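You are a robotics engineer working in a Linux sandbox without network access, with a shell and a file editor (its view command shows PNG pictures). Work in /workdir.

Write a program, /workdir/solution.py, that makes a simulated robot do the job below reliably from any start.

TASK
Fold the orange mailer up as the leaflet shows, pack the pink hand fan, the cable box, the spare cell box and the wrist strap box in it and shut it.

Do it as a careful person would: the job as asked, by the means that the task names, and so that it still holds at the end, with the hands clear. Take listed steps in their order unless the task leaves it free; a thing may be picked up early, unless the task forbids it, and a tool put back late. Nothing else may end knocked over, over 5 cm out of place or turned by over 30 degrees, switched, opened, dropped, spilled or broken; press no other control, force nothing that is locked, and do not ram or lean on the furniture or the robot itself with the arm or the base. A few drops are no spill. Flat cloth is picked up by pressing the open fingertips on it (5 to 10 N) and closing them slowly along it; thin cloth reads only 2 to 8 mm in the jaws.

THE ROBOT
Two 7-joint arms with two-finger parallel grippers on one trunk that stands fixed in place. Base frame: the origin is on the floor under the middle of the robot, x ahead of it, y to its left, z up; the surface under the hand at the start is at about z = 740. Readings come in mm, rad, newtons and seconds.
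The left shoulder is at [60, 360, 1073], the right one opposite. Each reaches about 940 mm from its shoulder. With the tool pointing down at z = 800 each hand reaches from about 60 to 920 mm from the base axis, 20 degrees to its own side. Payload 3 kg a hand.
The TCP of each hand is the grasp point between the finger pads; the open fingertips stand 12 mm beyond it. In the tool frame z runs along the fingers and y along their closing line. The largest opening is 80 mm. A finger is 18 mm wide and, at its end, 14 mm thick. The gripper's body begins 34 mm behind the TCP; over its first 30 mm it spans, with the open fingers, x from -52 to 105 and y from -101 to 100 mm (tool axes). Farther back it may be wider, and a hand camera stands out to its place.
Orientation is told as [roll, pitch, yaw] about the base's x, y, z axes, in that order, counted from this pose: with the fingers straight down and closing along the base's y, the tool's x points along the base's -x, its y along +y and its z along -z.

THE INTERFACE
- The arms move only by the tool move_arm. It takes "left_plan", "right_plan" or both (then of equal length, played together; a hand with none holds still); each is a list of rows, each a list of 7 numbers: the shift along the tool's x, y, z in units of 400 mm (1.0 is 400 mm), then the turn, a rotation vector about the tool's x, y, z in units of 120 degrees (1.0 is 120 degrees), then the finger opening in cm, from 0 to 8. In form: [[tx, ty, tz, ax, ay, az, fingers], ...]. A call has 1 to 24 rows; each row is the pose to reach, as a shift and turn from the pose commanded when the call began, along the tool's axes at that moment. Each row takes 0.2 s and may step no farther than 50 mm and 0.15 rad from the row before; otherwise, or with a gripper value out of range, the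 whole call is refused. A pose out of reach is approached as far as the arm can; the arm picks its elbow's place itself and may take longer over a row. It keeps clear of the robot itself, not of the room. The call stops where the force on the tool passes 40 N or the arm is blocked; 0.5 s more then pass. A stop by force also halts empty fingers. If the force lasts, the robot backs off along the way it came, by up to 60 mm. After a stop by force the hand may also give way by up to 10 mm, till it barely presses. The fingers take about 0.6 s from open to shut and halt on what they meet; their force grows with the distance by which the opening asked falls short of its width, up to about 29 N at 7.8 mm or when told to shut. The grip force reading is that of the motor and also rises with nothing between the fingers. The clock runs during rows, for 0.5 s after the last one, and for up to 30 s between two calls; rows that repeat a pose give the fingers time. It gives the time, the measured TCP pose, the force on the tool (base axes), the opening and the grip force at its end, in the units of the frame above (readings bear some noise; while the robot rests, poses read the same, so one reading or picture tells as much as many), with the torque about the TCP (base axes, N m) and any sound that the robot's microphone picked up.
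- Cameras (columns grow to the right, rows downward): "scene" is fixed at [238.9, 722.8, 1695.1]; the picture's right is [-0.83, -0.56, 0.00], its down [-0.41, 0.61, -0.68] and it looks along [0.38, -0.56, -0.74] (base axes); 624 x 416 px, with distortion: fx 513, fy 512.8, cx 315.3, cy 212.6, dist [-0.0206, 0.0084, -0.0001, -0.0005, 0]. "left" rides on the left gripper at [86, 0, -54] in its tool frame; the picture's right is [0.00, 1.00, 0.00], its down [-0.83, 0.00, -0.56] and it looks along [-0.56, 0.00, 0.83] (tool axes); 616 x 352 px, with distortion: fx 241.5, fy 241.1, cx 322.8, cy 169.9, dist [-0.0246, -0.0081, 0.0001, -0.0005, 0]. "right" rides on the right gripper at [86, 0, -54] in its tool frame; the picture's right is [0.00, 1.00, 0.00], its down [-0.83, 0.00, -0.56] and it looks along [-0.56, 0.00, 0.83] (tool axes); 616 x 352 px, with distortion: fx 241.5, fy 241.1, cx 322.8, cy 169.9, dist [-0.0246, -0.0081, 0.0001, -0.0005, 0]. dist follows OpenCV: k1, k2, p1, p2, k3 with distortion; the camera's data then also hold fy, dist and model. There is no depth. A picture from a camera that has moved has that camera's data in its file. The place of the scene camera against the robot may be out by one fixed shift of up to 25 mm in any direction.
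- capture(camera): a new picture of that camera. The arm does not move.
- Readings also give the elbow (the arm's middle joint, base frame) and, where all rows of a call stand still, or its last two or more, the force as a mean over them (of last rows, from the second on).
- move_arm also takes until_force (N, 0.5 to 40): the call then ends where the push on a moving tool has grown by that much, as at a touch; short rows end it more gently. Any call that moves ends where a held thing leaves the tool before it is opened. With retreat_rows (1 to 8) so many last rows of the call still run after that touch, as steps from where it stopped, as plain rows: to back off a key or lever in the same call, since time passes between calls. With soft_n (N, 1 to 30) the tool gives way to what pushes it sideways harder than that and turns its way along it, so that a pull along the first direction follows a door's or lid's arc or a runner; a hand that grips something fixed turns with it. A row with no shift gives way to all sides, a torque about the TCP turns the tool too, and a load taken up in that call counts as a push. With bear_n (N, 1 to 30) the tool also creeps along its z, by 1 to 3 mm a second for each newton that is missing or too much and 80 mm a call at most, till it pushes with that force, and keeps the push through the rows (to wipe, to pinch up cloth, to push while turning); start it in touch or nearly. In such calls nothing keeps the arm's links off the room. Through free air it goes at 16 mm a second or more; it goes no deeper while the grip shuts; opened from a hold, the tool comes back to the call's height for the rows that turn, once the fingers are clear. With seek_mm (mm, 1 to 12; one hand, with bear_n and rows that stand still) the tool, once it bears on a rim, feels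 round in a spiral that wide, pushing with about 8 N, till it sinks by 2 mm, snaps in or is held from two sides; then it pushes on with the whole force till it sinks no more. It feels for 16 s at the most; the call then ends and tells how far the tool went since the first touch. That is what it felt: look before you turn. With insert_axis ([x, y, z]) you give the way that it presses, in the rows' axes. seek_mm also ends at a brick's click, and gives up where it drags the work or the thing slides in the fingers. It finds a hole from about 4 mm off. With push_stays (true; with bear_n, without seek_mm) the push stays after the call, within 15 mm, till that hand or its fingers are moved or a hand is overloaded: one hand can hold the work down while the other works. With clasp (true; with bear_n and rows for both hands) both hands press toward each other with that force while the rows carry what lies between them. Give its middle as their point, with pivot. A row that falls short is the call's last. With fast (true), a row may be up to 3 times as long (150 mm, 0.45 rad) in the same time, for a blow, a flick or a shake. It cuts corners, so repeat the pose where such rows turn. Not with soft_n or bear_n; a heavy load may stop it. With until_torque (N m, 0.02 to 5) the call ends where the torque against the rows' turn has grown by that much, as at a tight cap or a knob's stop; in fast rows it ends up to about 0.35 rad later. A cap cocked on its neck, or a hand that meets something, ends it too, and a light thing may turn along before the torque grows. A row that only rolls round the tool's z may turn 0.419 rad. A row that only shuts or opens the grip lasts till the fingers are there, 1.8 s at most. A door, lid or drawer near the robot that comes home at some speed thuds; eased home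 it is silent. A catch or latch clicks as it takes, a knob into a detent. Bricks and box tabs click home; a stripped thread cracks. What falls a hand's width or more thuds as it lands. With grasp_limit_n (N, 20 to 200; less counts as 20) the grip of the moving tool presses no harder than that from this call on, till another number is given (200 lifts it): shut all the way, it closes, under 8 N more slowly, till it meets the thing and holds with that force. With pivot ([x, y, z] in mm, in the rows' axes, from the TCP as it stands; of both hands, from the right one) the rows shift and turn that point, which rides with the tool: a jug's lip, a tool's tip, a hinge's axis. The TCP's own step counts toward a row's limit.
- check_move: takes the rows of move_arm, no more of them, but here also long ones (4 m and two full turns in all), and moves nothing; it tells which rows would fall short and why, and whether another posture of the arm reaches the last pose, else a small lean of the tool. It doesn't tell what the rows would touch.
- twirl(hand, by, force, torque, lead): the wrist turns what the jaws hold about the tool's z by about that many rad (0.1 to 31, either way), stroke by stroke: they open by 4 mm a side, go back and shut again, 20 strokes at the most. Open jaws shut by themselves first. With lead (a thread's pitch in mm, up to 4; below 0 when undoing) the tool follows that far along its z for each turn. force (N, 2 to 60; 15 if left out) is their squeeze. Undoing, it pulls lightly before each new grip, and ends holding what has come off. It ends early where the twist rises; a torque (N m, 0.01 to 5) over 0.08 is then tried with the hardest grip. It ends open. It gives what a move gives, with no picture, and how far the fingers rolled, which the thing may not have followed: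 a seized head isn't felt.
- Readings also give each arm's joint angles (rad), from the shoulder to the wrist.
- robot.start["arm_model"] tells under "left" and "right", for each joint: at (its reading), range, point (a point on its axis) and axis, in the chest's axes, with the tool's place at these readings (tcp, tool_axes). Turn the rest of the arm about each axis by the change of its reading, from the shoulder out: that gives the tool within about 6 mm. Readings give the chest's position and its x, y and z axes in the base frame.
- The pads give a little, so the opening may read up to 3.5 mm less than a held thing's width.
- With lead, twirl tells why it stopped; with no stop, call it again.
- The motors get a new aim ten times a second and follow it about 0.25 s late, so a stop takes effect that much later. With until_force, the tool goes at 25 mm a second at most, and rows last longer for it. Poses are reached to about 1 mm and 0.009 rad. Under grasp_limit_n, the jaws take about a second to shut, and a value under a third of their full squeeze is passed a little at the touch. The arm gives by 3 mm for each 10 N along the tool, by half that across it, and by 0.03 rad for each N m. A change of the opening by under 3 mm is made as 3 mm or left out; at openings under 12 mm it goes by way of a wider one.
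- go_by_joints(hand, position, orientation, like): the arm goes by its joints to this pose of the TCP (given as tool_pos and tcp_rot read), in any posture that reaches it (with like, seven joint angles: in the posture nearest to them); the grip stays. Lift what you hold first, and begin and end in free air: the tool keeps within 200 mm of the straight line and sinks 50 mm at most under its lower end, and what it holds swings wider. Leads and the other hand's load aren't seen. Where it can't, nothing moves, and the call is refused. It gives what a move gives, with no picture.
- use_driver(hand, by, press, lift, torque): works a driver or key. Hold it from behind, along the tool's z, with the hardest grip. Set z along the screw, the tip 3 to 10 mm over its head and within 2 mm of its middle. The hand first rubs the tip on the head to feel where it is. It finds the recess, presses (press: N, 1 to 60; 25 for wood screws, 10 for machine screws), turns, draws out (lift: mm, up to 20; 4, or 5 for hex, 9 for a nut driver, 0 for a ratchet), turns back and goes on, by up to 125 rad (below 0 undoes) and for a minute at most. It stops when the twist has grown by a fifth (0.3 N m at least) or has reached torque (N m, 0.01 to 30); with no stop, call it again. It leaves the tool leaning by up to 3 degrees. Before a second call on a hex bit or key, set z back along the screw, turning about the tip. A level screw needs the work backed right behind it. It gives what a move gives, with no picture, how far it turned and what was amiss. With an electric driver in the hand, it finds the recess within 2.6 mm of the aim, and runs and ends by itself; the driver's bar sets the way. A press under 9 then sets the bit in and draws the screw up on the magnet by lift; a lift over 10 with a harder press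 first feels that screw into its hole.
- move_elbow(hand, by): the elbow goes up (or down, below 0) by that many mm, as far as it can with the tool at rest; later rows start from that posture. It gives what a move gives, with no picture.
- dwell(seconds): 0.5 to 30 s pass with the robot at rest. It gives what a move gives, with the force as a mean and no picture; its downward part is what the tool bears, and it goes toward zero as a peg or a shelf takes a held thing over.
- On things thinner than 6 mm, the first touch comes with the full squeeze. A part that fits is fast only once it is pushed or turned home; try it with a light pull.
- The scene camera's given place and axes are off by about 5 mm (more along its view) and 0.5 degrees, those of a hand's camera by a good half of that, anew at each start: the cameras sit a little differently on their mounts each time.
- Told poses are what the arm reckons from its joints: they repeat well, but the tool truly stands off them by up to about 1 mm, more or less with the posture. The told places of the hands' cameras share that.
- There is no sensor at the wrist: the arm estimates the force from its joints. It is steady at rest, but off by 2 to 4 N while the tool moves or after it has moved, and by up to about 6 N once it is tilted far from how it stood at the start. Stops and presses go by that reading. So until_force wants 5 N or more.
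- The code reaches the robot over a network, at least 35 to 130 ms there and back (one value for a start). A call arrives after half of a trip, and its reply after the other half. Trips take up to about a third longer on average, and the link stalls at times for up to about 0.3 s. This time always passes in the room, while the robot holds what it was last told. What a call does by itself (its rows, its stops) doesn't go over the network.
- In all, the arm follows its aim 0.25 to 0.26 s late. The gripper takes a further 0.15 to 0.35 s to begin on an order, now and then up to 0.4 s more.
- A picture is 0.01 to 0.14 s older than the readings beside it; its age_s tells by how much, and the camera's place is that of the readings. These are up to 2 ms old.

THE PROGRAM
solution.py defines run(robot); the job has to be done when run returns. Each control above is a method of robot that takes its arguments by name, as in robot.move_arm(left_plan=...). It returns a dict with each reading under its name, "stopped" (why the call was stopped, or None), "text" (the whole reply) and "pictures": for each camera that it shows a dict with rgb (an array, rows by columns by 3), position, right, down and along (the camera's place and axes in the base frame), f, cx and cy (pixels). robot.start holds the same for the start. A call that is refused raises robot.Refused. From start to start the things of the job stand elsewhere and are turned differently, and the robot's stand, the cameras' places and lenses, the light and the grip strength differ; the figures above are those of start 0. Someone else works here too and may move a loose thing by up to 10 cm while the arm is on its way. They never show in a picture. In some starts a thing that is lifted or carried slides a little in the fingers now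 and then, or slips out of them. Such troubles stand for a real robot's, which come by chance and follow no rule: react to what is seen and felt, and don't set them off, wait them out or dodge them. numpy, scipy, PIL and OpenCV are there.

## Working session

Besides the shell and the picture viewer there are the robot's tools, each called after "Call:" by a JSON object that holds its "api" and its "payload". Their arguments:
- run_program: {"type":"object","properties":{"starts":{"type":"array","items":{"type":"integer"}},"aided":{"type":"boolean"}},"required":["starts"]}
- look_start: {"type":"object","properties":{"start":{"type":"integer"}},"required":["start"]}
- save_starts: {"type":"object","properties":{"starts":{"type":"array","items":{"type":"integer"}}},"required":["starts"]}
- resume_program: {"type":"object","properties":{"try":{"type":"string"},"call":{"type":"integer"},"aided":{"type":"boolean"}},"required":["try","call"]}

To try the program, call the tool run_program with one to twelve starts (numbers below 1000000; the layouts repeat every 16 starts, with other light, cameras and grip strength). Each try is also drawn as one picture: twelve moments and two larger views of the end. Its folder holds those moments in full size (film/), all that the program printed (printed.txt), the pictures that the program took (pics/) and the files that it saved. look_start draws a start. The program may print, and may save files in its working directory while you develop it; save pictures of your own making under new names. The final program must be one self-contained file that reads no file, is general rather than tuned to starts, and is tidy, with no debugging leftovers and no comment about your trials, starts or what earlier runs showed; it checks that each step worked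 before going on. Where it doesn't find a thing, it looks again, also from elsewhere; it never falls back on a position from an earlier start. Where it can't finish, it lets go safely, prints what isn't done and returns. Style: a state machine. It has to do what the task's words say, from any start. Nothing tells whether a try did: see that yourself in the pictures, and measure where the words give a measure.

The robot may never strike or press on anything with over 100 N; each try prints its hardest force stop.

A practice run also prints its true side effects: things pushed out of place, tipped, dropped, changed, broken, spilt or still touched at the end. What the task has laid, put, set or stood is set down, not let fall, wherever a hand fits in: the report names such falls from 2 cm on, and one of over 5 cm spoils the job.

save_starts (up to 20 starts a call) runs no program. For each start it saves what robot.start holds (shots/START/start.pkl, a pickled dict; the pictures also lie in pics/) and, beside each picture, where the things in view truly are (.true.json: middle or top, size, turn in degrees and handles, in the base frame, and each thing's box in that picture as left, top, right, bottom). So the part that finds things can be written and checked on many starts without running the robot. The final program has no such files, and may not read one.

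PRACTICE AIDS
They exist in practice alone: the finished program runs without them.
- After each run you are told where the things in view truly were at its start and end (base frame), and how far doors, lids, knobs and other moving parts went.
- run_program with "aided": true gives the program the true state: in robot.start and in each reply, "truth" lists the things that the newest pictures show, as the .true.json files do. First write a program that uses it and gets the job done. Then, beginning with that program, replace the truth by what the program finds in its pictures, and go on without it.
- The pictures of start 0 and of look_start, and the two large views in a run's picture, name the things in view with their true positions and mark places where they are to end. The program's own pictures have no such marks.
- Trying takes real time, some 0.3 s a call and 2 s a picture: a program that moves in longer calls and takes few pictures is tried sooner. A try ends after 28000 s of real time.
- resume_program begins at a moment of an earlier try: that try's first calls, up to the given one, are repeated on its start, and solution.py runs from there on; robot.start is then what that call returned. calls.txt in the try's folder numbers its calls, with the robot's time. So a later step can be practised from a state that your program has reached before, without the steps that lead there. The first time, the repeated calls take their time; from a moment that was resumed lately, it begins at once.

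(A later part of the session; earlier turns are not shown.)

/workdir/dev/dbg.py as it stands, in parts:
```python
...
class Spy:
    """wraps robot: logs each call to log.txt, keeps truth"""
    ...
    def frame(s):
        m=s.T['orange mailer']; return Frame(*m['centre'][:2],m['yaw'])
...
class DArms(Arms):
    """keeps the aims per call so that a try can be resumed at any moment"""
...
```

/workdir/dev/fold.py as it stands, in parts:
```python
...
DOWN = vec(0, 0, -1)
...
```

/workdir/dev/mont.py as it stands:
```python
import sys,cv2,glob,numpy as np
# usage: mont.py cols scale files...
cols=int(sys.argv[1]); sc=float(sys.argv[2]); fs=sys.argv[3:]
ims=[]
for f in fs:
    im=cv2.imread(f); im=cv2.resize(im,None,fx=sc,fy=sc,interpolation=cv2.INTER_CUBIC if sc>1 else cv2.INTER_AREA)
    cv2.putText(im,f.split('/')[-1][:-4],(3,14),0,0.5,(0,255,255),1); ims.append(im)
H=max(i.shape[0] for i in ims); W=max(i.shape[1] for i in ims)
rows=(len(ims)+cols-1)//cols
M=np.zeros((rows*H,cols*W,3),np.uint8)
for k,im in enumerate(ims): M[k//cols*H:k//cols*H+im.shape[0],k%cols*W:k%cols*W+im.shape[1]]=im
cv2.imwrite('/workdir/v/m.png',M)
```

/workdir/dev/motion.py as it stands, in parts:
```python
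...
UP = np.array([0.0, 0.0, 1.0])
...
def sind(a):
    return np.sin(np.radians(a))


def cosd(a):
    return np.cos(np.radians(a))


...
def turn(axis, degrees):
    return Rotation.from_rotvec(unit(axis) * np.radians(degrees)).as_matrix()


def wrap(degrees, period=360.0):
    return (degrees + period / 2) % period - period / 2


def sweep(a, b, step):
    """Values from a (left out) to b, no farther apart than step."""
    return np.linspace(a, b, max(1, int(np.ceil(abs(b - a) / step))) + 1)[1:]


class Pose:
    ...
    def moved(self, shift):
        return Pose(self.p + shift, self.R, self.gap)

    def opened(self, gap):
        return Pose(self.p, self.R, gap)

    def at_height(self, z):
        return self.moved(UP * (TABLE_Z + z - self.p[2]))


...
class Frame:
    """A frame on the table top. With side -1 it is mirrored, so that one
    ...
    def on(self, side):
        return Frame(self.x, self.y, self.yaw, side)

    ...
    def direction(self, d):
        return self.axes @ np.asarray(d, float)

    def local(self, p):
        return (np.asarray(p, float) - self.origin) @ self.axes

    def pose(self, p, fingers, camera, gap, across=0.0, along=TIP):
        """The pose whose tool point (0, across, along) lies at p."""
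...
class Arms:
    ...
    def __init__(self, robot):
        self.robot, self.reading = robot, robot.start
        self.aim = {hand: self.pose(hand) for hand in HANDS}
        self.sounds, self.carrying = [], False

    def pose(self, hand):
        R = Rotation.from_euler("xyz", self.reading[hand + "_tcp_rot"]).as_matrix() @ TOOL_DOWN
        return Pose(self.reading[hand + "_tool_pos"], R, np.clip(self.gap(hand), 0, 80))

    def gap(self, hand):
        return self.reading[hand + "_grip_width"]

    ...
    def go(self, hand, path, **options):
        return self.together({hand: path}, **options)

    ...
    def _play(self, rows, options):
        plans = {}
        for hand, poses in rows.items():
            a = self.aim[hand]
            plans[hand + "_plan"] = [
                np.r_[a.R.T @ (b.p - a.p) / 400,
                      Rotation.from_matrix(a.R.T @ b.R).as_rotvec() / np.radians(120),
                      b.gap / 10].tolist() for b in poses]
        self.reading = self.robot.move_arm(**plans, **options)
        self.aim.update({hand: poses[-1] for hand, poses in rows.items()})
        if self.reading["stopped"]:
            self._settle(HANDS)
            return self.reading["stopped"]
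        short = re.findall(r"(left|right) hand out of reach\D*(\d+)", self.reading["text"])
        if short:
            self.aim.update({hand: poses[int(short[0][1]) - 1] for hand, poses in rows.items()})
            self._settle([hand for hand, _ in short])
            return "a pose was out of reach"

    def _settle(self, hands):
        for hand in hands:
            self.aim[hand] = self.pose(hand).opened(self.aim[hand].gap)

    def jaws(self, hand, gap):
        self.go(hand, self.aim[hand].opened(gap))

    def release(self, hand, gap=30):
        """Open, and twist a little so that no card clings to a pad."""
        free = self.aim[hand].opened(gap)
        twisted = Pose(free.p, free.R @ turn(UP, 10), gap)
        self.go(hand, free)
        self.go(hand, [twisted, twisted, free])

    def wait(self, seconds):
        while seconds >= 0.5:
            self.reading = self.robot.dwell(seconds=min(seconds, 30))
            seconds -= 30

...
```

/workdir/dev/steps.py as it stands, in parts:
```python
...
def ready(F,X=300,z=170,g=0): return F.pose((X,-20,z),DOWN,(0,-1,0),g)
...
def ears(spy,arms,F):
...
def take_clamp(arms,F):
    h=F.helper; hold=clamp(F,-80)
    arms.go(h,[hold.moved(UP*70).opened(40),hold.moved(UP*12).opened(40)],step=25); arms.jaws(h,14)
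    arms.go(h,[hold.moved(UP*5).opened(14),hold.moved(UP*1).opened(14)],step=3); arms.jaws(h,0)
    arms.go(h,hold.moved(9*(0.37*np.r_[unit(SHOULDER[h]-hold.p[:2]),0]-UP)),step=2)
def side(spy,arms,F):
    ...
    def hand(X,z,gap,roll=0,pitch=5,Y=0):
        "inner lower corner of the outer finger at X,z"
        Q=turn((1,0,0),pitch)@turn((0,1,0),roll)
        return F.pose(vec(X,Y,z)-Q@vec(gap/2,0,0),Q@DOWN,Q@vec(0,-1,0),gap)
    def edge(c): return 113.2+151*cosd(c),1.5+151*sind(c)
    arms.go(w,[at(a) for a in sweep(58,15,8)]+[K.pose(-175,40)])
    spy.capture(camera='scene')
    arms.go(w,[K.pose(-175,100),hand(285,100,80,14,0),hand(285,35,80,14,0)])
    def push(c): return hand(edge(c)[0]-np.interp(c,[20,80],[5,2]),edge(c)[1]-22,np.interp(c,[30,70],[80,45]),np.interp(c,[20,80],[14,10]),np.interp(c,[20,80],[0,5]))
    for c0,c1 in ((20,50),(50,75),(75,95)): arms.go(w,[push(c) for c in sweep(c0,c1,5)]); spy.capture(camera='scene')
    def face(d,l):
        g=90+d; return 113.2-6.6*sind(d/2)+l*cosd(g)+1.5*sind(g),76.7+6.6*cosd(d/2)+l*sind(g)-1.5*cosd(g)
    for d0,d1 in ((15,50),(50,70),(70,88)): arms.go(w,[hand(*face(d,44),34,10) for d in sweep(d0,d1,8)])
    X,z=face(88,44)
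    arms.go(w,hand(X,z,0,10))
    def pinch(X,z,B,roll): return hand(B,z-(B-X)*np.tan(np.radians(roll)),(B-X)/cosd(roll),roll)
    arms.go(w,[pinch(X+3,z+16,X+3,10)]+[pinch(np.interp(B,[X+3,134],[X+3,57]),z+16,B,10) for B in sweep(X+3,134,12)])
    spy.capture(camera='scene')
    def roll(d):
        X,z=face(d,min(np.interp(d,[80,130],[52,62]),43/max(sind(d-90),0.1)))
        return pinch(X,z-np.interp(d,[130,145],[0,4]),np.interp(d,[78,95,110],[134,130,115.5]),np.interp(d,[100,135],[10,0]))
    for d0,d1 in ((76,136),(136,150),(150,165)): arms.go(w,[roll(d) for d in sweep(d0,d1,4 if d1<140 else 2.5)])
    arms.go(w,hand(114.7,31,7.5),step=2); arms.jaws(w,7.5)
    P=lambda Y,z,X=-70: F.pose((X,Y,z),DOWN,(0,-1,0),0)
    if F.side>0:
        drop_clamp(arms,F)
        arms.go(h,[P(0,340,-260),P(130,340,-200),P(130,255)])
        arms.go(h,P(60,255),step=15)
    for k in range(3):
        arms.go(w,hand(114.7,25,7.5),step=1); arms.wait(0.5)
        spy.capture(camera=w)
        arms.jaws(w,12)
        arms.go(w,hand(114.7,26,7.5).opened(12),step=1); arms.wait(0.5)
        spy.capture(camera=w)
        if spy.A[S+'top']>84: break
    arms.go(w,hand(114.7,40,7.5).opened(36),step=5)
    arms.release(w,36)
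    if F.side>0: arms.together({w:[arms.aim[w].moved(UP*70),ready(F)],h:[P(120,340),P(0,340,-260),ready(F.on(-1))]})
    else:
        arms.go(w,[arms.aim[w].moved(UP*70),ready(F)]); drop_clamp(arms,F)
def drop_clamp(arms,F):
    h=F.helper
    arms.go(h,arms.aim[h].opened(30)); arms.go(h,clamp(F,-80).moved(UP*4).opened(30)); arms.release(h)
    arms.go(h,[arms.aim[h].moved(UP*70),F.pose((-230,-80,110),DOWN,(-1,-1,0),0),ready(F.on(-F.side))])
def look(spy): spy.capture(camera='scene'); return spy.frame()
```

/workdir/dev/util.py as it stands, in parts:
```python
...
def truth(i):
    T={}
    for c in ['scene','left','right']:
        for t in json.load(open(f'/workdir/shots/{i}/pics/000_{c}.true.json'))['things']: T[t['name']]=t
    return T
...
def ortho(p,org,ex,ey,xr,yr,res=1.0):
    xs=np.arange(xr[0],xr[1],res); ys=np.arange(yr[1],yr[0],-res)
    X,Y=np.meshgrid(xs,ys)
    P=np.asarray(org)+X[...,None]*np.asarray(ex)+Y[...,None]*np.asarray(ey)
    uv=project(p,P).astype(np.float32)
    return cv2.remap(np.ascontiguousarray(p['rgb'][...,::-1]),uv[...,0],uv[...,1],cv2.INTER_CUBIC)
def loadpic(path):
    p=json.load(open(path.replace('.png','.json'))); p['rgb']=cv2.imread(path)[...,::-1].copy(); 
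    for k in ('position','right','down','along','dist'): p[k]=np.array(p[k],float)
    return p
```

```bash
cd /workdir
python3 - <<'E'
s=open('dev/motion.py').read()
s=s.replace('''        self.reading = self.robot.move_arm(**plans, **options)
''','''        self._take(self.robot.move_arm(**plans, **options))
''').replace("self.reading = self.robot.dwell(seconds=min(seconds, 30))","self._take(self.robot.dwell(seconds=min(seconds, 30)))")
s=s.replace("    def _settle(",'''    def _take(self, reading):
        self.reading = reading
        self.clicks += sum(line.count("click") for line in re.findall(r"heard:.*", reading["text"]))

    def _settle(''').replace("self.sounds, self.carrying = [], False","self.clicks, self.carrying = 0, False")
open('dev/motion.py','w').write(s)
s=open('dev/steps.py').read()
a=s.index("    def roll(d):"); b=s.index("def drop_clamp")
s=s[:a]+'''    def roll(d):
        X,z=face(d,min(np.interp(d,[80,130],[52,62]),41/max(sind(d-90),0.1)))
        return pinch(X,z,np.interp(d,[78,95,110],[134,130,115.5]),np.interp(d,[100,135],[10,0]))
    for d0,d1 in ((76,136),(136,156)): arms.go(w,[roll(d) for d in sweep(d0,d1,4 if d1<140 else 2.5)])
    def rock(z,gap): arms.go(w,[hand(114.5,z+0.38*(p-5),8.8,0,p).opened(gap) for p in (10,0,5)],swing=0.045)
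    arms.go(w,hand(115,38,18),step=3)
    for k in range(4):
        rock(39,8.8)
        if arms.gap(w)<10.5: break
    c=arms.clicks
    arms.go(w,hand(114.5,26.5,8.8),step=1.5)
    for k in range(6):
        rock(26.5,8.8)
        if arms.clicks>c: break
    arms.jaws(w,14); arms.go(w,hand(114.5,25,8.8).opened(14),step=1); arms.wait(0.5)
    spy.capture(camera=w)
    arms.go(w,hand(114.7,40,7.5).opened(36),step=5)
    arms.release(w,36)
    arms.go(w,[arms.aim[w].moved(UP*70),ready(F)]); drop_clamp(arms,F)
'''+s[b:]
s=s.replace("; spy.capture(camera='scene')\n    def face","\n    def face")
open('dev/steps.py','w').write(s)
E
cat > solution.py <<'E'
import sys
sys.path.insert(0,'/workdir/dev')
from steps import *
def run(robot):
    spy=Spy(robot); arms=DArms(spy,None,89)
    try:
        for sd in (1,-1):
            take_clamp(arms,look(spy).on(sd))
            if sd<0: ears(spy,arms,look(spy).on(sd))
            side(spy,arms,look(spy).on(sd))
            look(spy)
            if not arms.clicks: break
    except StepFailed as e: print(e)
E
```

```text
(no output)
```

Call:
{"api": "resume_program", "payload": {"try": "041_start1", "call": 89, "aided": true}}

```text
start 1: the program ran to its end; ended at 418 s after 109 calls; force stops 0; side effects: none; picture: runs/047_start1/film.png
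truly, at the start (base frame, mm): orange mailer middle [543.0, -7.0, 741.0], turned -86.0 degrees; pink hand fan middle [473.0, 368.0, 765.0], turned 31.0 degrees; orange mailer inside top [547.0, -7.0, 743.0], turned -86.0 degrees; cable box middle [439.0, -328.0, 750.0], turned -8.0 degrees; spare cell box middle [602.0, -362.0, 752.0], turned 18.0 degrees; wrist strap box middle [810.0, -205.0, 749.0], turned 50.0 degrees; orange mailer left outer wall middle [534.0, 144.0, 741.0], turned to 0.0 degrees (shut 90.0, open 0.0); orange mailer left back ear middle [639.0, 141.0, 741.0], turned to 0.0 degrees (shut 90.0, open 0.0); orange mailer left wall top middle [531.0, 185.0, 741.0], turned to 0.0 degrees (shut 90.0, open 0.0); orange mailer left inner wall middle [529.0, 225.0, 741.0], turned to 0.0 degrees (shut 90.0, open 0.0); orange mailer left front ear middle [429.0, 128.0, 741.0], turned to -0.0 degrees (shut 90.0, open 0.0); orange mailer left lid wing middle [747.0, 136.0, 741.0], turned to 0.0 degrees (shut 90.0, open 0.0); orange mailer back wall middle [649.0, 0.0, 741.0], turned to -0.0 degrees (shut 90.0, open 0.0); orange mailer front wall middle [437.0, -13.0, 741.0], turned to 0.0 degrees (shut 90.0, open 0.0); orange mailer lid middle [754.0, 6.0, 741.0], turned to -0.0 degrees (shut 90.0, open 0.0); orange mailer right inner wall middle [557.0, -239.0, 741.0], turned to 0.0 degrees (shut 90.0, open 0.0)
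truly, at the end (base frame, mm): orange mailer middle [503.0, 10.0, 741.0], turned -90.0 degrees; pink hand fan middle [473.0, 368.0, 765.0], turned 31.0 degrees; orange mailer inside top [507.0, 10.0, 743.0], turned -90.0 degrees; cable box middle [439.0, -328.0, 750.0], turned -8.0 degrees; spare cell box middle [602.0, -362.0, 752.0], turned 18.0 degrees; wrist strap box middle [810.0, -205.0, 749.0], turned 50.0 degrees; orange mailer right lid wing middle [574.0, -121.0, 885.0], turned to 0.0 degrees (shut 90.0, open 0.0); orange mailer left lid wing middle [574.0, 140.0, 885.0], turned to -2.6 degrees (shut 90.0, open 0.0); orange mailer right wall top middle [503.0, -100.0, 817.0], turned to 87.9 degrees (shut 90.0, open 0.0); orange mailer left wall top middle [503.0, 120.0, 817.0], turned to 89.2 degrees (shut 90.0, open 0.0); orange mailer right outer wall middle [503.0, -104.0, 779.0], turned to 89.6 degrees (shut 90.0, open 0.0); orange mailer left outer wall middle [503.0, 123.0, 779.0], turned to 89.6 degrees (shut 90.0, open 0.0); orange mailer left front ear middle [465.0, 120.0, 778.0], turned to 89.6 degrees (shut 90.0, open 0.0); orange mailer right inner wall middle [503.0, -97.0, 780.0], turned to 91.6 degrees (shut 90.0, open 0.0); orange mailer left inner wall middle [503.0, 116.0, 780.0], turned to 90.3 degrees (shut 90.0, open 0.0); orange mailer right back ear middle [541.0, -100.0, 778.0], turned to 89.6 degrees (shut 90.0, open 0.0)
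truly, parts that move: orange mailer left outer wall turns from 90 (shut) to 0 (open) degrees: 0 at the start, 0 to 90.3 on the way, 89.6 at the end; orange mailer left back ear turns from 90 (shut) to 0 (open) degrees: 0 at the start, -10.6 to 138.4 on the way, 89.6 at the end; orange mailer left wall top turns from 90 (shut) to 0 (open) degrees: 0 at the start, 0 to 99.3 on the way, 89.2 at the end; orange mailer left inner wall turns from 90 (shut) to 0 (open) degrees: 0 at the start, 0 to 109.8 on the way, 90.3 at the end; orange mailer left front ear turns from 90 (shut) to 0 (open) degrees: -0 at the start, -6.1 to 137.8 on the way, 89.6 at the end; orange mailer left lid wing turns from 90 (shut) to 0 (open) degrees: 0 at the start, -2.6 to 0 on the way, -2.6 at the end; orange mailer back wall turns from 90 (shut) to 0 (open) degrees: -0 at the start, -0 to 89.3 on the way, 89.2 at the end; orange mailer front wall turns from 90 (shut) to 0 (open) degrees: 0 at the start, 0 to 90 on the way, 89.8 at the end
```

```bash
cd /workdir; dev/l 200 | sed -n '25,36p;76,$p' | cut -c1-200
```

```text
27  r[91.5,-0.9,51.5]F[-2,1,2]g50 B=80 Rin=82 Rout=88 Rtop=55
28  r[102.4,-0.0,51.2]F[-4,0,1]g29 Rin=105 Rout=89 Rtop=51 !stopped in row 8 (right hand): the held thing left the tool; the commanded pose is now the measured one
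29  l[-81.5,-69.1,43.2]F[3,-2,17]g3 r[101.4,-0.8,49.3]F[-1,2,2]g29 B=82 Rtop=52
30  r[107.7,-0.1,49.6]F[-2,1,-1]g18 B=82 Rin=118 !stopped in row 2 (right hand): the held thing left the tool; the commanded pose is now the measured one
31  l[-81.5,-69.1,43.2]F[4,1,16]g3 r[106.5,-0.7,49.8]F[-1,1,0]g18 Rin=116
32  r[109.8,-1.3,50.6]F[-6,1,1]g9 Rbe=90 Rin=120 Rout=90 Rtop=59
33  r[109.8,-1.1,47.3]F[0,-4,25]g10 Rin=114 Rtop=65
34  r[109.7,-0.5,46.0]F[0,-1,23]g10 B=84 Rin=102 Rtop=78
35  r[110.0,0.1,45.0]F[0,1,18]g10 B=88 Rin=95 Rtop=86 !heard: click,click
36  r[111.1,0.1,45.2]F[0,0,0]g14 M[503,10,741]-90t0 Rtop=85
37  r[110.5,-0.6,44.8]F[-1,1,20]g14 M[504,10,741]-90t0 Rin=92 Rtop=89
38  l[-80.9,-70.0,43.2]F[2,0,17]g3 r[110.5,-0.6,44.8]F[-1,1,20]g14 
86  l[-51.4,-1.5,100.4]F[-1,0,3]g34 Ltop=69 HH3:body/wrist
87  l[-68.1,-1.2,97.2]F[1,-2,2]g0 Lin=11 Ltop=73
88  l[-99.1,-1.5,106.0]F[0,1,0]g78 Lbe=89 Lout=84 Ltop=69
90  l[-92.1,-1.5,51.8]F[2,1,1]g50 Lbe=90 Lin=34 Lout=90 Ltop=99
91  l[-103.1,-1.2,50.1]F[3,0,1]g28 Lin=57
92  l[-105.7,-1.9,50.5]F[7,-2,0]g21 Lin=65 Lout=89 Ltop=97
93  l[-110.1,-1.1,52.7]F[1,-3,3]g10 M[503,10,741]-90t0 Lin=110 Ltop=69
94  l[-110.4,0.2,47.1]F[-1,-2,20]g10 
95  l[-110.6,1.9,45.0]F[1,6,18]g9 Lin=95 Ltop=86 !heard: click,click
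96  l[-110.8,1.5,45.3]F[-1,0,1]g14 
97  l[-109.6,2.0,44.8]F[-1,3,18]g14 Lin=90 Lout=90 Ltop=89
98  l[-109.6,1.9,44.8]F[-1,2,18]g14 r[81.3,-69.1,44.3]F[-2,3,22]g3 
100  l[-111.9,-0.1,52.4]F[0,0,-1]g36 
101  l[-111.8,-0.2,52.2]F[0,0,-1]g36 
102  l[-111.6,-0.4,52.6]F[0,-1,0]g36 
103  l[-300.1,-20.0,182.1]F[0,0,0]g0 B=89
104  r[81.6,-69.2,44.2]F[-1,1,0]g30 
105  r[82.1,-67.5,48.8]F[-1,1,-2]g30 
106  r[82.3,-67.3,48.6]F[-1,1,-2]g30 
107  r[81.7,-68.0,48.4]F[-1,0,1]g30 
108  r[300.3,-18.4,182.3]F[-1,0,0]g0 
```

```bash
cd /workdir
cat > solution.py <<'E'
import sys
sys.path.insert(0,'/workdir/dev')
from steps import *
def run(robot):
    spy=Spy(robot); arms=DArms(spy,'047_start1',198)
    G=Frame(473,368,31)
    try:
        for p,f,c in (((-20,20,110),DOWN,(0,-1,0)),((0,0,110),DOWN,(-1,0,0)),((0,60,60),(0,-sind(30),-cosd(30)),(0,1,0)),((-120,0,60),(sind(30),0,-cosd(30)),(-1,0,0))):
            arms.go('left',[arms.aim['left'].at_height(140),G.pose(p,f,c,80).at_height(140),G.pose(p,f,c,80)])
            spy.capture(camera='left')
    except StepFailed as e: print(e)
E
```

```text
(no output)
```

Call:
{"api": "resume_program", "payload": {"try": "047_start1", "call": 198, "aided": true}}

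```text
start 1: the program ran to its end; ended at 435 s after 8 calls; force stops 0; side effects: none; picture: runs/048_start1/film.png
truly, at the start (base frame, mm): orange mailer middle [543.0, -7.0, 741.0], turned -86.0 degrees; pink hand fan middle [473.0, 368.0, 765.0], turned 31.0 degrees; orange mailer inside top [547.0, -7.0, 743.0], turned -86.0 degrees; cable box middle [439.0, -328.0, 750.0], turned -8.0 degrees; spare cell box middle [602.0, -362.0, 752.0], turned 18.0 degrees; wrist strap box middle [810.0, -205.0, 749.0], turned 50.0 degrees; orange mailer left outer wall middle [534.0, 144.0, 741.0], turned to 0.0 degrees (shut 90.0, open 0.0); orange mailer left back ear middle [639.0, 141.0, 741.0], turned to 0.0 degrees (shut 90.0, open 0.0); orange mailer left wall top middle [531.0, 185.0, 741.0], turned to 0.0 degrees (shut 90.0, open 0.0); orange mailer left inner wall middle [529.0, 225.0, 741.0], turned to 0.0 degrees (shut 90.0, open 0.0); orange mailer left front ear middle [429.0, 128.0, 741.0], turned to -0.0 degrees (shut 90.0, open 0.0); orange mailer left lid wing middle [747.0, 136.0, 741.0], turned to 0.0 degrees (shut 90.0, open 0.0); orange mailer back wall middle [649.0, 0.0, 741.0], turned to -0.0 degrees (shut 90.0, open 0.0); orange mailer front wall middle [437.0, -13.0, 741.0], turned to 0.0 degrees (shut 90.0, open 0.0); orange mailer lid middle [754.0, 6.0, 741.0], turned to -0.0 degrees (shut 90.0, open 0.0); orange mailer right inner wall middle [557.0, -239.0, 741.0], turned to 0.0 degrees (shut 90.0, open 0.0)
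truly, at the end (base frame, mm): orange mailer middle [503.0, 10.0, 741.0], turned -90.0 degrees; pink hand fan middle [473.0, 368.0, 765.0], turned 31.0 degrees; orange mailer inside top [507.0, 10.0, 743.0], turned -90.0 degrees; cable box middle [439.0, -328.0, 750.0], turned -8.0 degrees; spare cell box middle [602.0, -362.0, 752.0], turned 18.0 degrees; wrist strap box middle [810.0, -205.0, 749.0], turned 50.0 degrees; orange mailer right lid wing middle [574.0, -121.0, 885.0], turned to 0.0 degrees (shut 90.0, open 0.0); orange mailer right wall top middle [503.0, -100.0, 817.0], turned to 87.9 degrees (shut 90.0, open 0.0); orange mailer left outer wall middle [503.0, 123.0, 779.0], turned to 89.6 degrees (shut 90.0, open 0.0); orange mailer left wall top middle [503.0, 120.0, 817.0], turned to 89.2 degrees (shut 90.0, open 0.0); orange mailer left inner wall middle [503.0, 116.0, 780.0], turned to 90.3 degrees (shut 90.0, open 0.0); orange mailer right outer wall middle [503.0, -104.0, 779.0], turned to 89.6 degrees (shut 90.0, open 0.0); orange mailer right inner wall middle [503.0, -97.0, 780.0], turned to 91.6 degrees (shut 90.0, open 0.0); orange mailer left back ear middle [541.0, 120.0, 778.0], turned to 89.6 degrees (shut 90.0, open 0.0); orange mailer left lid wing middle [574.0, 140.0, 885.0], turned to -2.6 degrees (shut 90.0, open 0.0); orange mailer front wall middle [434.0, 10.0, 779.0], turned to 89.8 degrees (shut 90.0, open 0.0)
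truly, parts that move: orange mailer left outer wall turns from 90 (shut) to 0 (open) degrees: 0 at the start, 0 to 90.3 on the way, 89.6 at the end; orange mailer left back ear turns from 90 (shut) to 0 (open) degrees: 0 at the start, -10.6 to 138.4 on the way, 89.6 at the end; orange mailer left wall top turns from 90 (shut) to 0 (open) degrees: 0 at the start, 0 to 99.3 on the way, 89.2 at the end; orange mailer left inner wall turns from 90 (shut) to 0 (open) degrees: 0 at the start, 0 to 109.8 on the way, 90.3 at the end; orange mailer left front ear turns from 90 (shut) to 0 (open) degrees: -0 at the start, -6.1 to 137.8 on the way, 89.6 at the end; orange mailer left lid wing turns from 90 (shut) to 0 (open) degrees: 0 at the start, -2.6 to 0 on the way, -2.6 at the end; orange mailer back wall turns from 90 (shut) to 0 (open) degrees: -0 at the start, -0 to 89.3 on the way, 89.2 at the end; orange mailer front wall turns from 90 (shut) to 0 (open) degrees: 0 at the start, 0 to 90 on the way, 89.8 at the end
```

```bash
cd /workdir; dev/l | cut -c1-200; python3 dev/mont.py 2 1.3 $(ls runs/048_start1/pics/*left.png | tail -4)
```

```text
runs/048_start1
0  l[-300.9,-19.5,181.7]F[0,0,-1]g0 r[300.1,-18.5,182.1]F[-1,1,0]g0 M[503,10,741]-90t0 Lfe=90 Lin=90 Lout=90 Ltop=89 Lw=-3 Rfe=90 Rin=92 Rout=90 Rtop=88 !taken
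1  l[-365.4,-58.5,121.5]F[0,0,0]g80 Rbe=90 lJ7=2.07
3  l[-358.8,-30.4,121.3]F[0,1,0]g80 
5  l[-415.0,-65.3,69.4]F[0,0,0]g80 
7  l[-293.0,-138.4,69.9]F[-1,1,0]g80  lJ5=2.80
```

View /workdir/v/m.png

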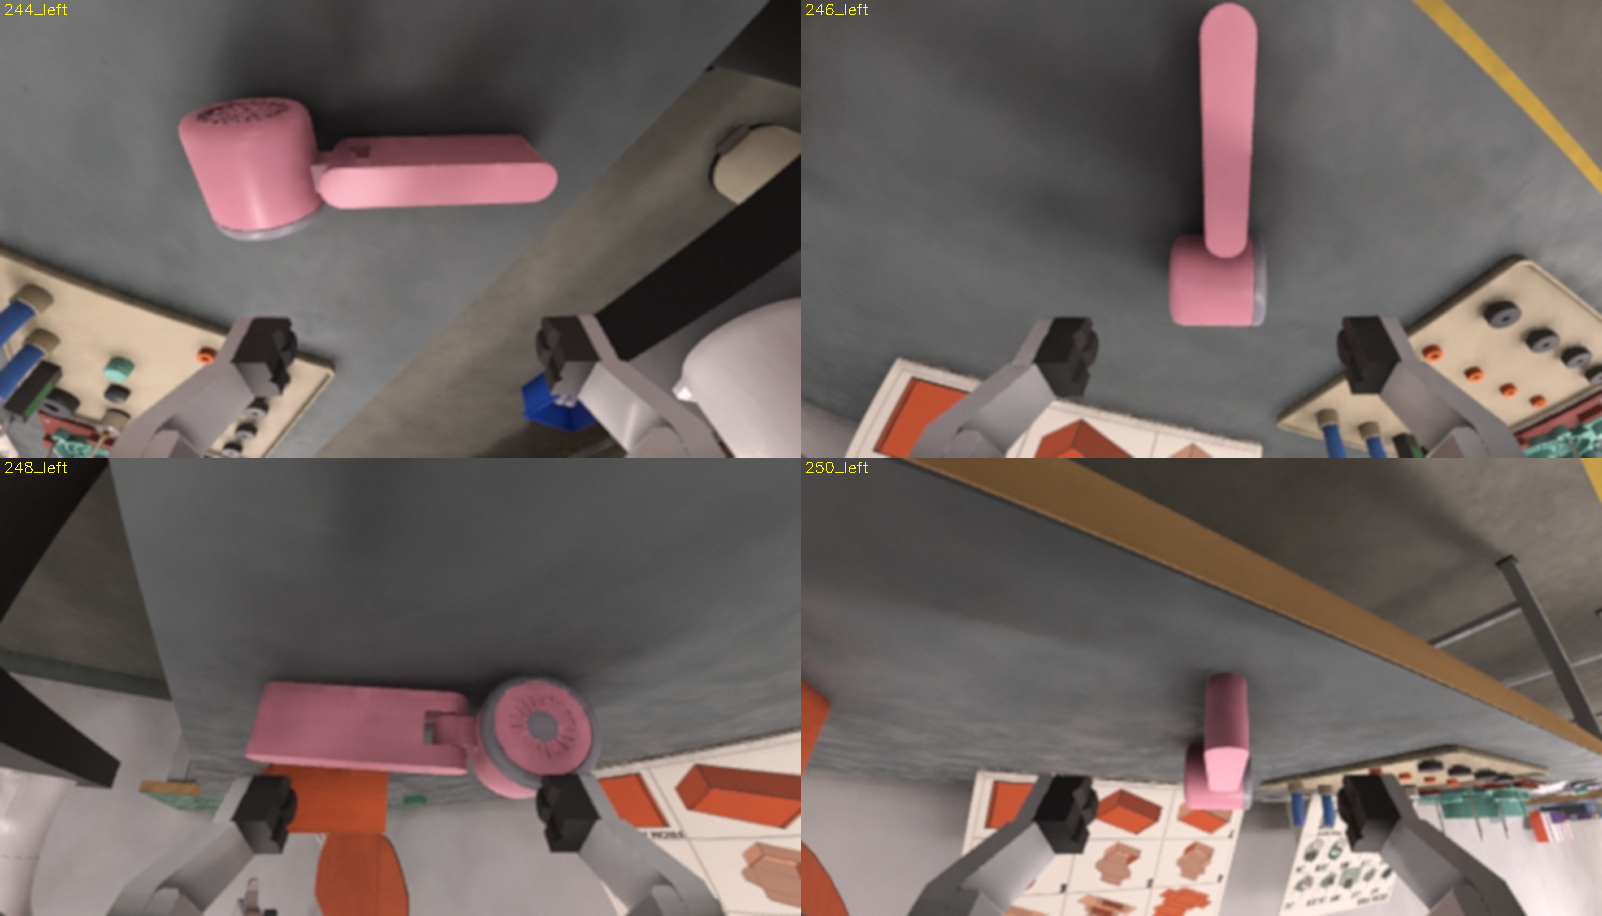

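```bash
cd /workdir; cat > /tmp/a.py <<'E'
import sys; sys.path.insert(0,'dev')
from util import *
c,s=np.cos(np.radians(31)),np.sin(np.radians(31)); ex=np.array([c,s,0]); ey=np.array([-s,c,0]); O=np.array([473,368,740.])
def grid(im,xr,yr,res):
    for x in range(-100,101,20):
        u=int((x-xr[0])/res); cv2.line(im,(u,0),(u,im.shape[0]),(0,255,0),1); cv2.putText(im,str(x),(u,12),0,0.4,(0,255,255),1)
    for y in range(-40,81,20):
        v=int((yr[1]-y)/res); cv2.line(im,(0,v),(im.shape[1],v),(0,255,0),1); cv2.putText(im,str(y),(0,v),0,0.4,(0,255,255),1)
    return im
a=grid(ortho(loadpic('runs/048_start1/pics/246_left.png'),O+[0,0,43],ex,ey,(-105,105),(-40,40),0.25),(-105,105),(-40,40),0.25)
a2=grid(ortho(loadpic('runs/048_start1/pics/244_left.png'),O+[0,0,43],ex,ey,(-105,105),(-40,40),0.25),(-105,105),(-40,40),0.25)
b=grid(ortho(loadpic('runs/048_start1/pics/248_left.png'),O+ey*15,ex,[0,0,1],(-105,105),(-10,70),0.25),(-105,105),(-10,70),0.25)
cv2.imwrite('v/m.png',np.vstack([a,a2,b]))
for i in range(16):
    T=truth(i); print(i,[(k[:5],[int(v) for v in T[k]['centre']],int(T[k]['yaw']),T[k]['tilt']) if k in T else None for k in ('orange mailer','pink hand fan','cable box','spare cell box','wrist strap box')], set(tuple(T[k]['size']) for k in ('pink hand fan',)))
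E
python3 /tmp/a.py | sed 's/ //g'
```

```text
0[('orang',[472,-23,741],-72,0),('pink',[521,294,765],-18,4),('cable',[686,-324,750],23,0),('spare',[523,-380,752],20,0),('wrist',[377,-296,749],16,0)]{(173.0,55.0,56.0)}
1[('orang',[543,-7,741],-86,0),('pink',[473,368,765],31,4),('cable',[439,-328,750],-8,0),('spare',[602,-362,752],18,0),('wrist',[810,-205,749],50,0)]{(173.0,55.0,56.0)}
2[('orang',[527,-2,741],-83,0),('pink',[553,292,765],5,4),('cable',[605,-384,750],115,0),('spare',[510,-324,752],-164,0),('wrist',[711,-302,749],172,0)]{(173.0,55.0,56.0)}
3[('orang',[529,-70,741],-80,0),('pink',[519,318,765],23,4),('cable',[405,-319,750],150,0),('spare',[495,-412,752],-121,0),('wrist',[686,-330,749],-100,0)]{(173.0,55.0,56.0)}
4[('orang',[568,-195,741],26,0),('pink',[511,243,765],-5,4),('cable',[355,-462,750],-136,0),('spare',[483,-420,752],161,0),('wrist',[550,-507,749],-84,0)]{(173.0,55.0,56.0)}
5[('orang',[456,-127,741],-53,0),('pink',[479,262,765],-13,4),('cable',[478,-395,750],32,0),('spare',[384,-424,752],145,0),('wrist',[610,-498,749],-165,0)]{(173.0,55.0,56.0)}
6[('orang',[535,-44,741],-117,0),('pink',[511,290,765],-20,4),('cable',[484,-512,750],135,0),('spare',[584,-453,752],48,0),('wrist',[388,-394,749],-59,0)]{(173.0,55.0,56.0)}
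7[('orang',[437,-15,741],-116,0),('pink',[506,347,765],24,4),('cable',[532,-436,750],131,0),('spare',[432,-381,752],-42,0),('wrist',[533,-353,749],-120,0)]{(173.0,55.0,56.0)}
8[('orang',[449,-10,741],-107,0),('pink',[357,358,765],38,4),('cable',[349,-369,750],-157,0),('spare',[522,-360,752],44,0),('wrist',[585,-467,749],107,0)]{(173.0,55.0,56.0)}
9[('orang',[528,-112,741],47,0),('pink',[613,361,765],32,4),('cable',[598,-365,750],81,0),('spare',[684,-410,752],109,0),('wrist',[705,-336,749],-9,0)]{(173.0,55.0,56.0)}
10[('orang',[533,34,741],-73,0),('pink',[520,448,765],-6,4),('cable',[483,-345,750],-144,0),('spare',[638,-340,752],-91,0),('wrist',[762,-208,749],129,0)]{(173.0,55.0,56.0)}
11[('orang',[523,-93,741],-105,0),('pink',[519,312,765],13,4),('cable',[595,-372,750],-109,0),('spare',[446,-511,752],-49,0),('wrist',[572,-454,749],133,0)]{(173.0,55.0,56.0)}
12[('orang',[598,13,741],-32,0),('pink',[634,424,765],5,4),('cable',[476,-212,750],137,0),('spare',[567,-235,752],168,0),('wrist',[692,-299,749],-134,0)]{(173.0,55.0,56.0)}
13[('orang',[695,-172,741],66,0),('pink',[522,263,765],-37,4),('cable',[438,-464,750],-165,0),('spare',[740,-499,752],-100,0),('wrist',[646,-516,749],93,0)]{(173.0,55.0,56.0)}
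14[('orang',[415,-29,741],-78,0),('pink',[422,288,765],-11,4),('cable',[707,-285,750],-163,0),('spare',[678,-427,752],-146,0),('wrist',[438,-384,749],53,0)]{(173.0,55.0,56.0)}
15[('orang',[503,-149,741],-69,0),('pink',[370,307,765],25,4),('cable',[518,-533,750],19,0),('spare',[410,-436,752],-143,0),('wrist',[590,-476,749],-78,0)]{(173.0,55.0,56.0)}
```

View /workdir/v/m.png

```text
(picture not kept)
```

```bash
cd /workdir
cat >> dev/steps.py <<'E'
def item(spy,name):
    t=spy.T[name]; return Frame(*t['centre'][:2],t['yaw'])
def pack_fan(spy,arms,F,G):
    h='left'; spy.tag='fan'
    g=G.pose((-15,4,31),DOWN,(-1,0,0),60)
    arms.go(h,g.at_height(130)); arms.go(h,g,step=15); arms.jaws(h,0); arms.carrying=True
    def at(Y,z,pitch=8,gap=0):
        Q=turn((1,0,0),12)@turn((0,1,0),pitch)
        return F.pose((-15,Y,z),Q@DOWN,Q@vec(-1,0,0),gap)
    arms.go(h,[g.opened(0).at_height(150),at(-60,140).moved(F.direction((-250,0,0))),at(-40,135),at(-23,130)],step=25)
    for z in (90,65,55,48): arms.go(h,at(-22,z),step=5)
    arms.carrying=False
    arms.jaws(h,26); arms.wait(0.5)
    arms.go(h,[at(-22,70,8,26)],step=5)
    arms.go(h,[at(-30,100,8,26),at(-60,130,8,26),ready(F.on(-1)).moved(F.direction((0,-40,0))),ready(F.on(-1))])
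    h='right'
    F=look(spy)
    P=lambda Y,z: F.pose((-15,Y,z),DOWN,(0,-1,0),50)
    arms.go(h,[P(-52,120)]); spy.capture(camera=h); print('fan',F.local(spy.T['pink hand fan']['centre']),spy.T['pink hand fan']['yaw'],spy.T['pink hand fan']['tilt'])
    arms.go(h,[P(-52,36)],step=10); arms.go(h,P(12,36),step=6); arms.go(h,[P(0,36),P(-10,130)],step=20)
    spy.capture(camera=h); print('fan',F.local(spy.T['pink hand fan']['centre']),spy.T['pink hand fan']['yaw'],spy.T['pink hand fan']['tilt'])
def pack_box(spy,arms,F,G,X,Y,roll,g,w):
    h='right'; spy.tag='box'
    c=-1 if abs(wrap(G.yaw-20))<=90 else 1
    p=G.pose((0,0,g),DOWN,(c,0,0),70)
    arms.go(h,[ready(F).moved(F.direction((0,-40,-40))),p.at_height(120)]); arms.go(h,p,step=15); arms.jaws(h,0); arms.carrying=True
    def at(z,gap=0): return F.pose((X,Y,z),(-sind(roll),0,-cosd(roll)),(0,-1,0),gap)
    z=4+g*cosd(roll)+w/2*abs(sind(roll))
    arms.go(h,[p.opened(0).at_height(130),F.pose((260,-40,115),DOWN,(0,-1,0),0),at(110)],step=25)
    arms.go(h,at(z+25),step=12); arms.go(h,at(z),step=4); arms.carrying=False
    arms.jaws(h,w+7); arms.go(h,at(z,w+7).moved(-25*at(0).R[:,2]),step=6); arms.go(h,at(120,w+7),step=20)
    spy.capture(camera=h)
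def pack(spy,arms):
    F=look(spy)
    pack_fan(spy,arms,F,item(spy,'pink hand fan'))
    for n,a in (('spare cell box',(-66,-21,21.5,8,24)),('cable box',(-13,-24,11,8,36)),('wrist strap box',(47,-29,-16,7,34))):
        pack_box(spy,arms,spy.frame(),item(spy,n),*a)
    F=spy.frame()
    arms.go('right',F.pose((0,-10,140),DOWN,(0,-1,0),80)); spy.capture(camera='right')
    for n in ('pink hand fan','spare cell box','cable box','wrist strap box'): print(n,F.local(spy.T[n]['centre']).round(),spy.T[n]['yaw'],spy.T[n]['tilt'])
    arms.go('right',ready(F))
E
cat > solution.py <<'E'
import sys
sys.path.insert(0,'/workdir/dev')
from steps import *
def run(robot):
    spy=Spy(robot); arms=DArms(spy,'047_start1',198)
    try:
        pack(spy,arms)
    except StepFailed as e: print(e)
E
```

```text
(no output)
```

Call:
{"api": "resume_program", "payload": {"try": "047_start1", "call": 198, "aided": true}}

```text
start 1: the program ran to its end; ended at 515 s after 48 calls; force stops 1, the hardest at 52 N; side effects: sample cable broken; sample strap broken; sample box lid is still touched; sample box right dust is still touched; sample strap is still touched; picture: runs/049_start1/film.png
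truly, at the start (base frame, mm): orange mailer middle [543.0, -7.0, 741.0], turned -86.0 degrees; pink hand fan middle [473.0, 368.0, 765.0], turned 31.0 degrees; orange mailer inside top [547.0, -7.0, 743.0], turned -86.0 degrees; cable box middle [439.0, -328.0, 750.0], turned -8.0 degrees; spare cell box middle [602.0, -362.0, 752.0], turned 18.0 degrees; wrist strap box middle [810.0, -205.0, 749.0], turned 50.0 degrees; orange mailer left outer wall middle [534.0, 144.0, 741.0], turned to 0.0 degrees (shut 90.0, open 0.0); orange mailer left back ear middle [639.0, 141.0, 741.0], turned to 0.0 degrees (shut 90.0, open 0.0); orange mailer left wall top middle [531.0, 185.0, 741.0], turned to 0.0 degrees (shut 90.0, open 0.0); orange mailer left inner wall middle [529.0, 225.0, 741.0], turned to 0.0 degrees (shut 90.0, open 0.0); orange mailer left front ear middle [429.0, 128.0, 741.0], turned to -0.0 degrees (shut 90.0, open 0.0); orange mailer left lid wing middle [747.0, 136.0, 741.0], turned to 0.0 degrees (shut 90.0, open 0.0); orange mailer back wall middle [649.0, 0.0, 741.0], turned to -0.0 degrees (shut 90.0, open 0.0); orange mailer front wall middle [437.0, -13.0, 741.0], turned to 0.0 degrees (shut 90.0, open 0.0); orange mailer lid middle [754.0, 6.0, 741.0], turned to -0.0 degrees (shut 90.0, open 0.0); orange mailer right inner wall middle [557.0, -239.0, 741.0], turned to 0.0 degrees (shut 90.0, open 0.0)
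truly, at the end (base frame, mm): orange mailer middle [442.0, 79.0, 741.0], turned -114.0 degrees; pink hand fan middle [481.0, 80.0, 768.0], turned -112.0 degrees; orange mailer inside top [446.0, 78.0, 743.0], turned -114.0 degrees; cable box middle [424.0, 99.0, 753.0], turned -24.0 degrees; spare cell box middle [447.0, 145.0, 755.0], turned -25.0 degrees; wrist strap box middle [472.0, -33.0, 852.0], turned -1.0 degrees; orange mailer right lid wing middle [409.0, -49.0, 866.0], turned to -1.1 degrees (shut 90.0, open 0.0); orange mailer right wall top middle [398.0, -22.0, 817.0], turned to 87.6 degrees (shut 90.0, open 0.0); orange mailer right back ear middle [431.0, -36.0, 777.0], turned to 89.6 degrees (shut 90.0, open 0.0); orange mailer lid middle [461.0, 71.0, 865.0], turned to 42.5 degrees (shut 90.0, open 0.0); orange mailer right inner wall middle [399.0, -18.0, 780.0], turned to 91.8 degrees (shut 90.0, open 0.0); orange mailer right outer wall middle [396.0, -25.0, 779.0], turned to 89.6 degrees (shut 90.0, open 0.0); orange mailer back wall middle [505.0, 52.0, 779.0], turned to 91.0 degrees (shut 90.0, open 0.0); orange mailer left lid wing middle [514.0, 190.0, 867.0], turned to -2.8 degrees (shut 90.0, open 0.0); orange mailer left wall top middle [486.0, 180.0, 817.0], turned to 89.0 degrees (shut 90.0, open 0.0); orange mailer tuck flap middle [397.0, 99.0, 938.0], turned to 2.3 degrees (shut 90.0, open 0.0)
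truly, parts that move: orange mailer left outer wall turns from 90 (shut) to 0 (open) degrees: 0 at the start, 0 to 89.6 on the way, 89.6 at the end; orange mailer left back ear turns from 90 (shut) to 0 (open) degrees: 0 at the start, 0 to 89.6 on the way, 89.6 at the end; orange mailer left wall top turns from 90 (shut) to 0 (open) degrees: 0 at the start, 0 to 89.2 on the way, 89 at the end; orange mailer left inner wall turns from 90 (shut) to 0 (open) degrees: 0 at the start, 0 to 90.3 on the way, 90.3 at the end; orange mailer left front ear turns from 90 (shut) to 0 (open) degrees: -0 at the start, -0 to 89.6 on the way, 89.6 at the end; orange mailer left lid wing turns from 90 (shut) to 0 (open) degrees: 0 at the start, -2.8 to 0 on the way, -2.8 at the end; orange mailer back wall turns from 90 (shut) to 0 (open) degrees: -0 at the start, -0 to 91 on the way, 91 at the end; orange mailer front wall turns from 90 (shut) to 0 (open) degrees: 0 at the start, 0 to 89.8 on the way, 89.5 at the end
fan [ -3. -23.  28.] -88.0 4
fan [-5. 27. 28.] -90.0 4
stopped in row 3 (right hand): the force on the tool passed its limit at 52 N (the readings are from after the stop); the commanded pose is now the measured one
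```

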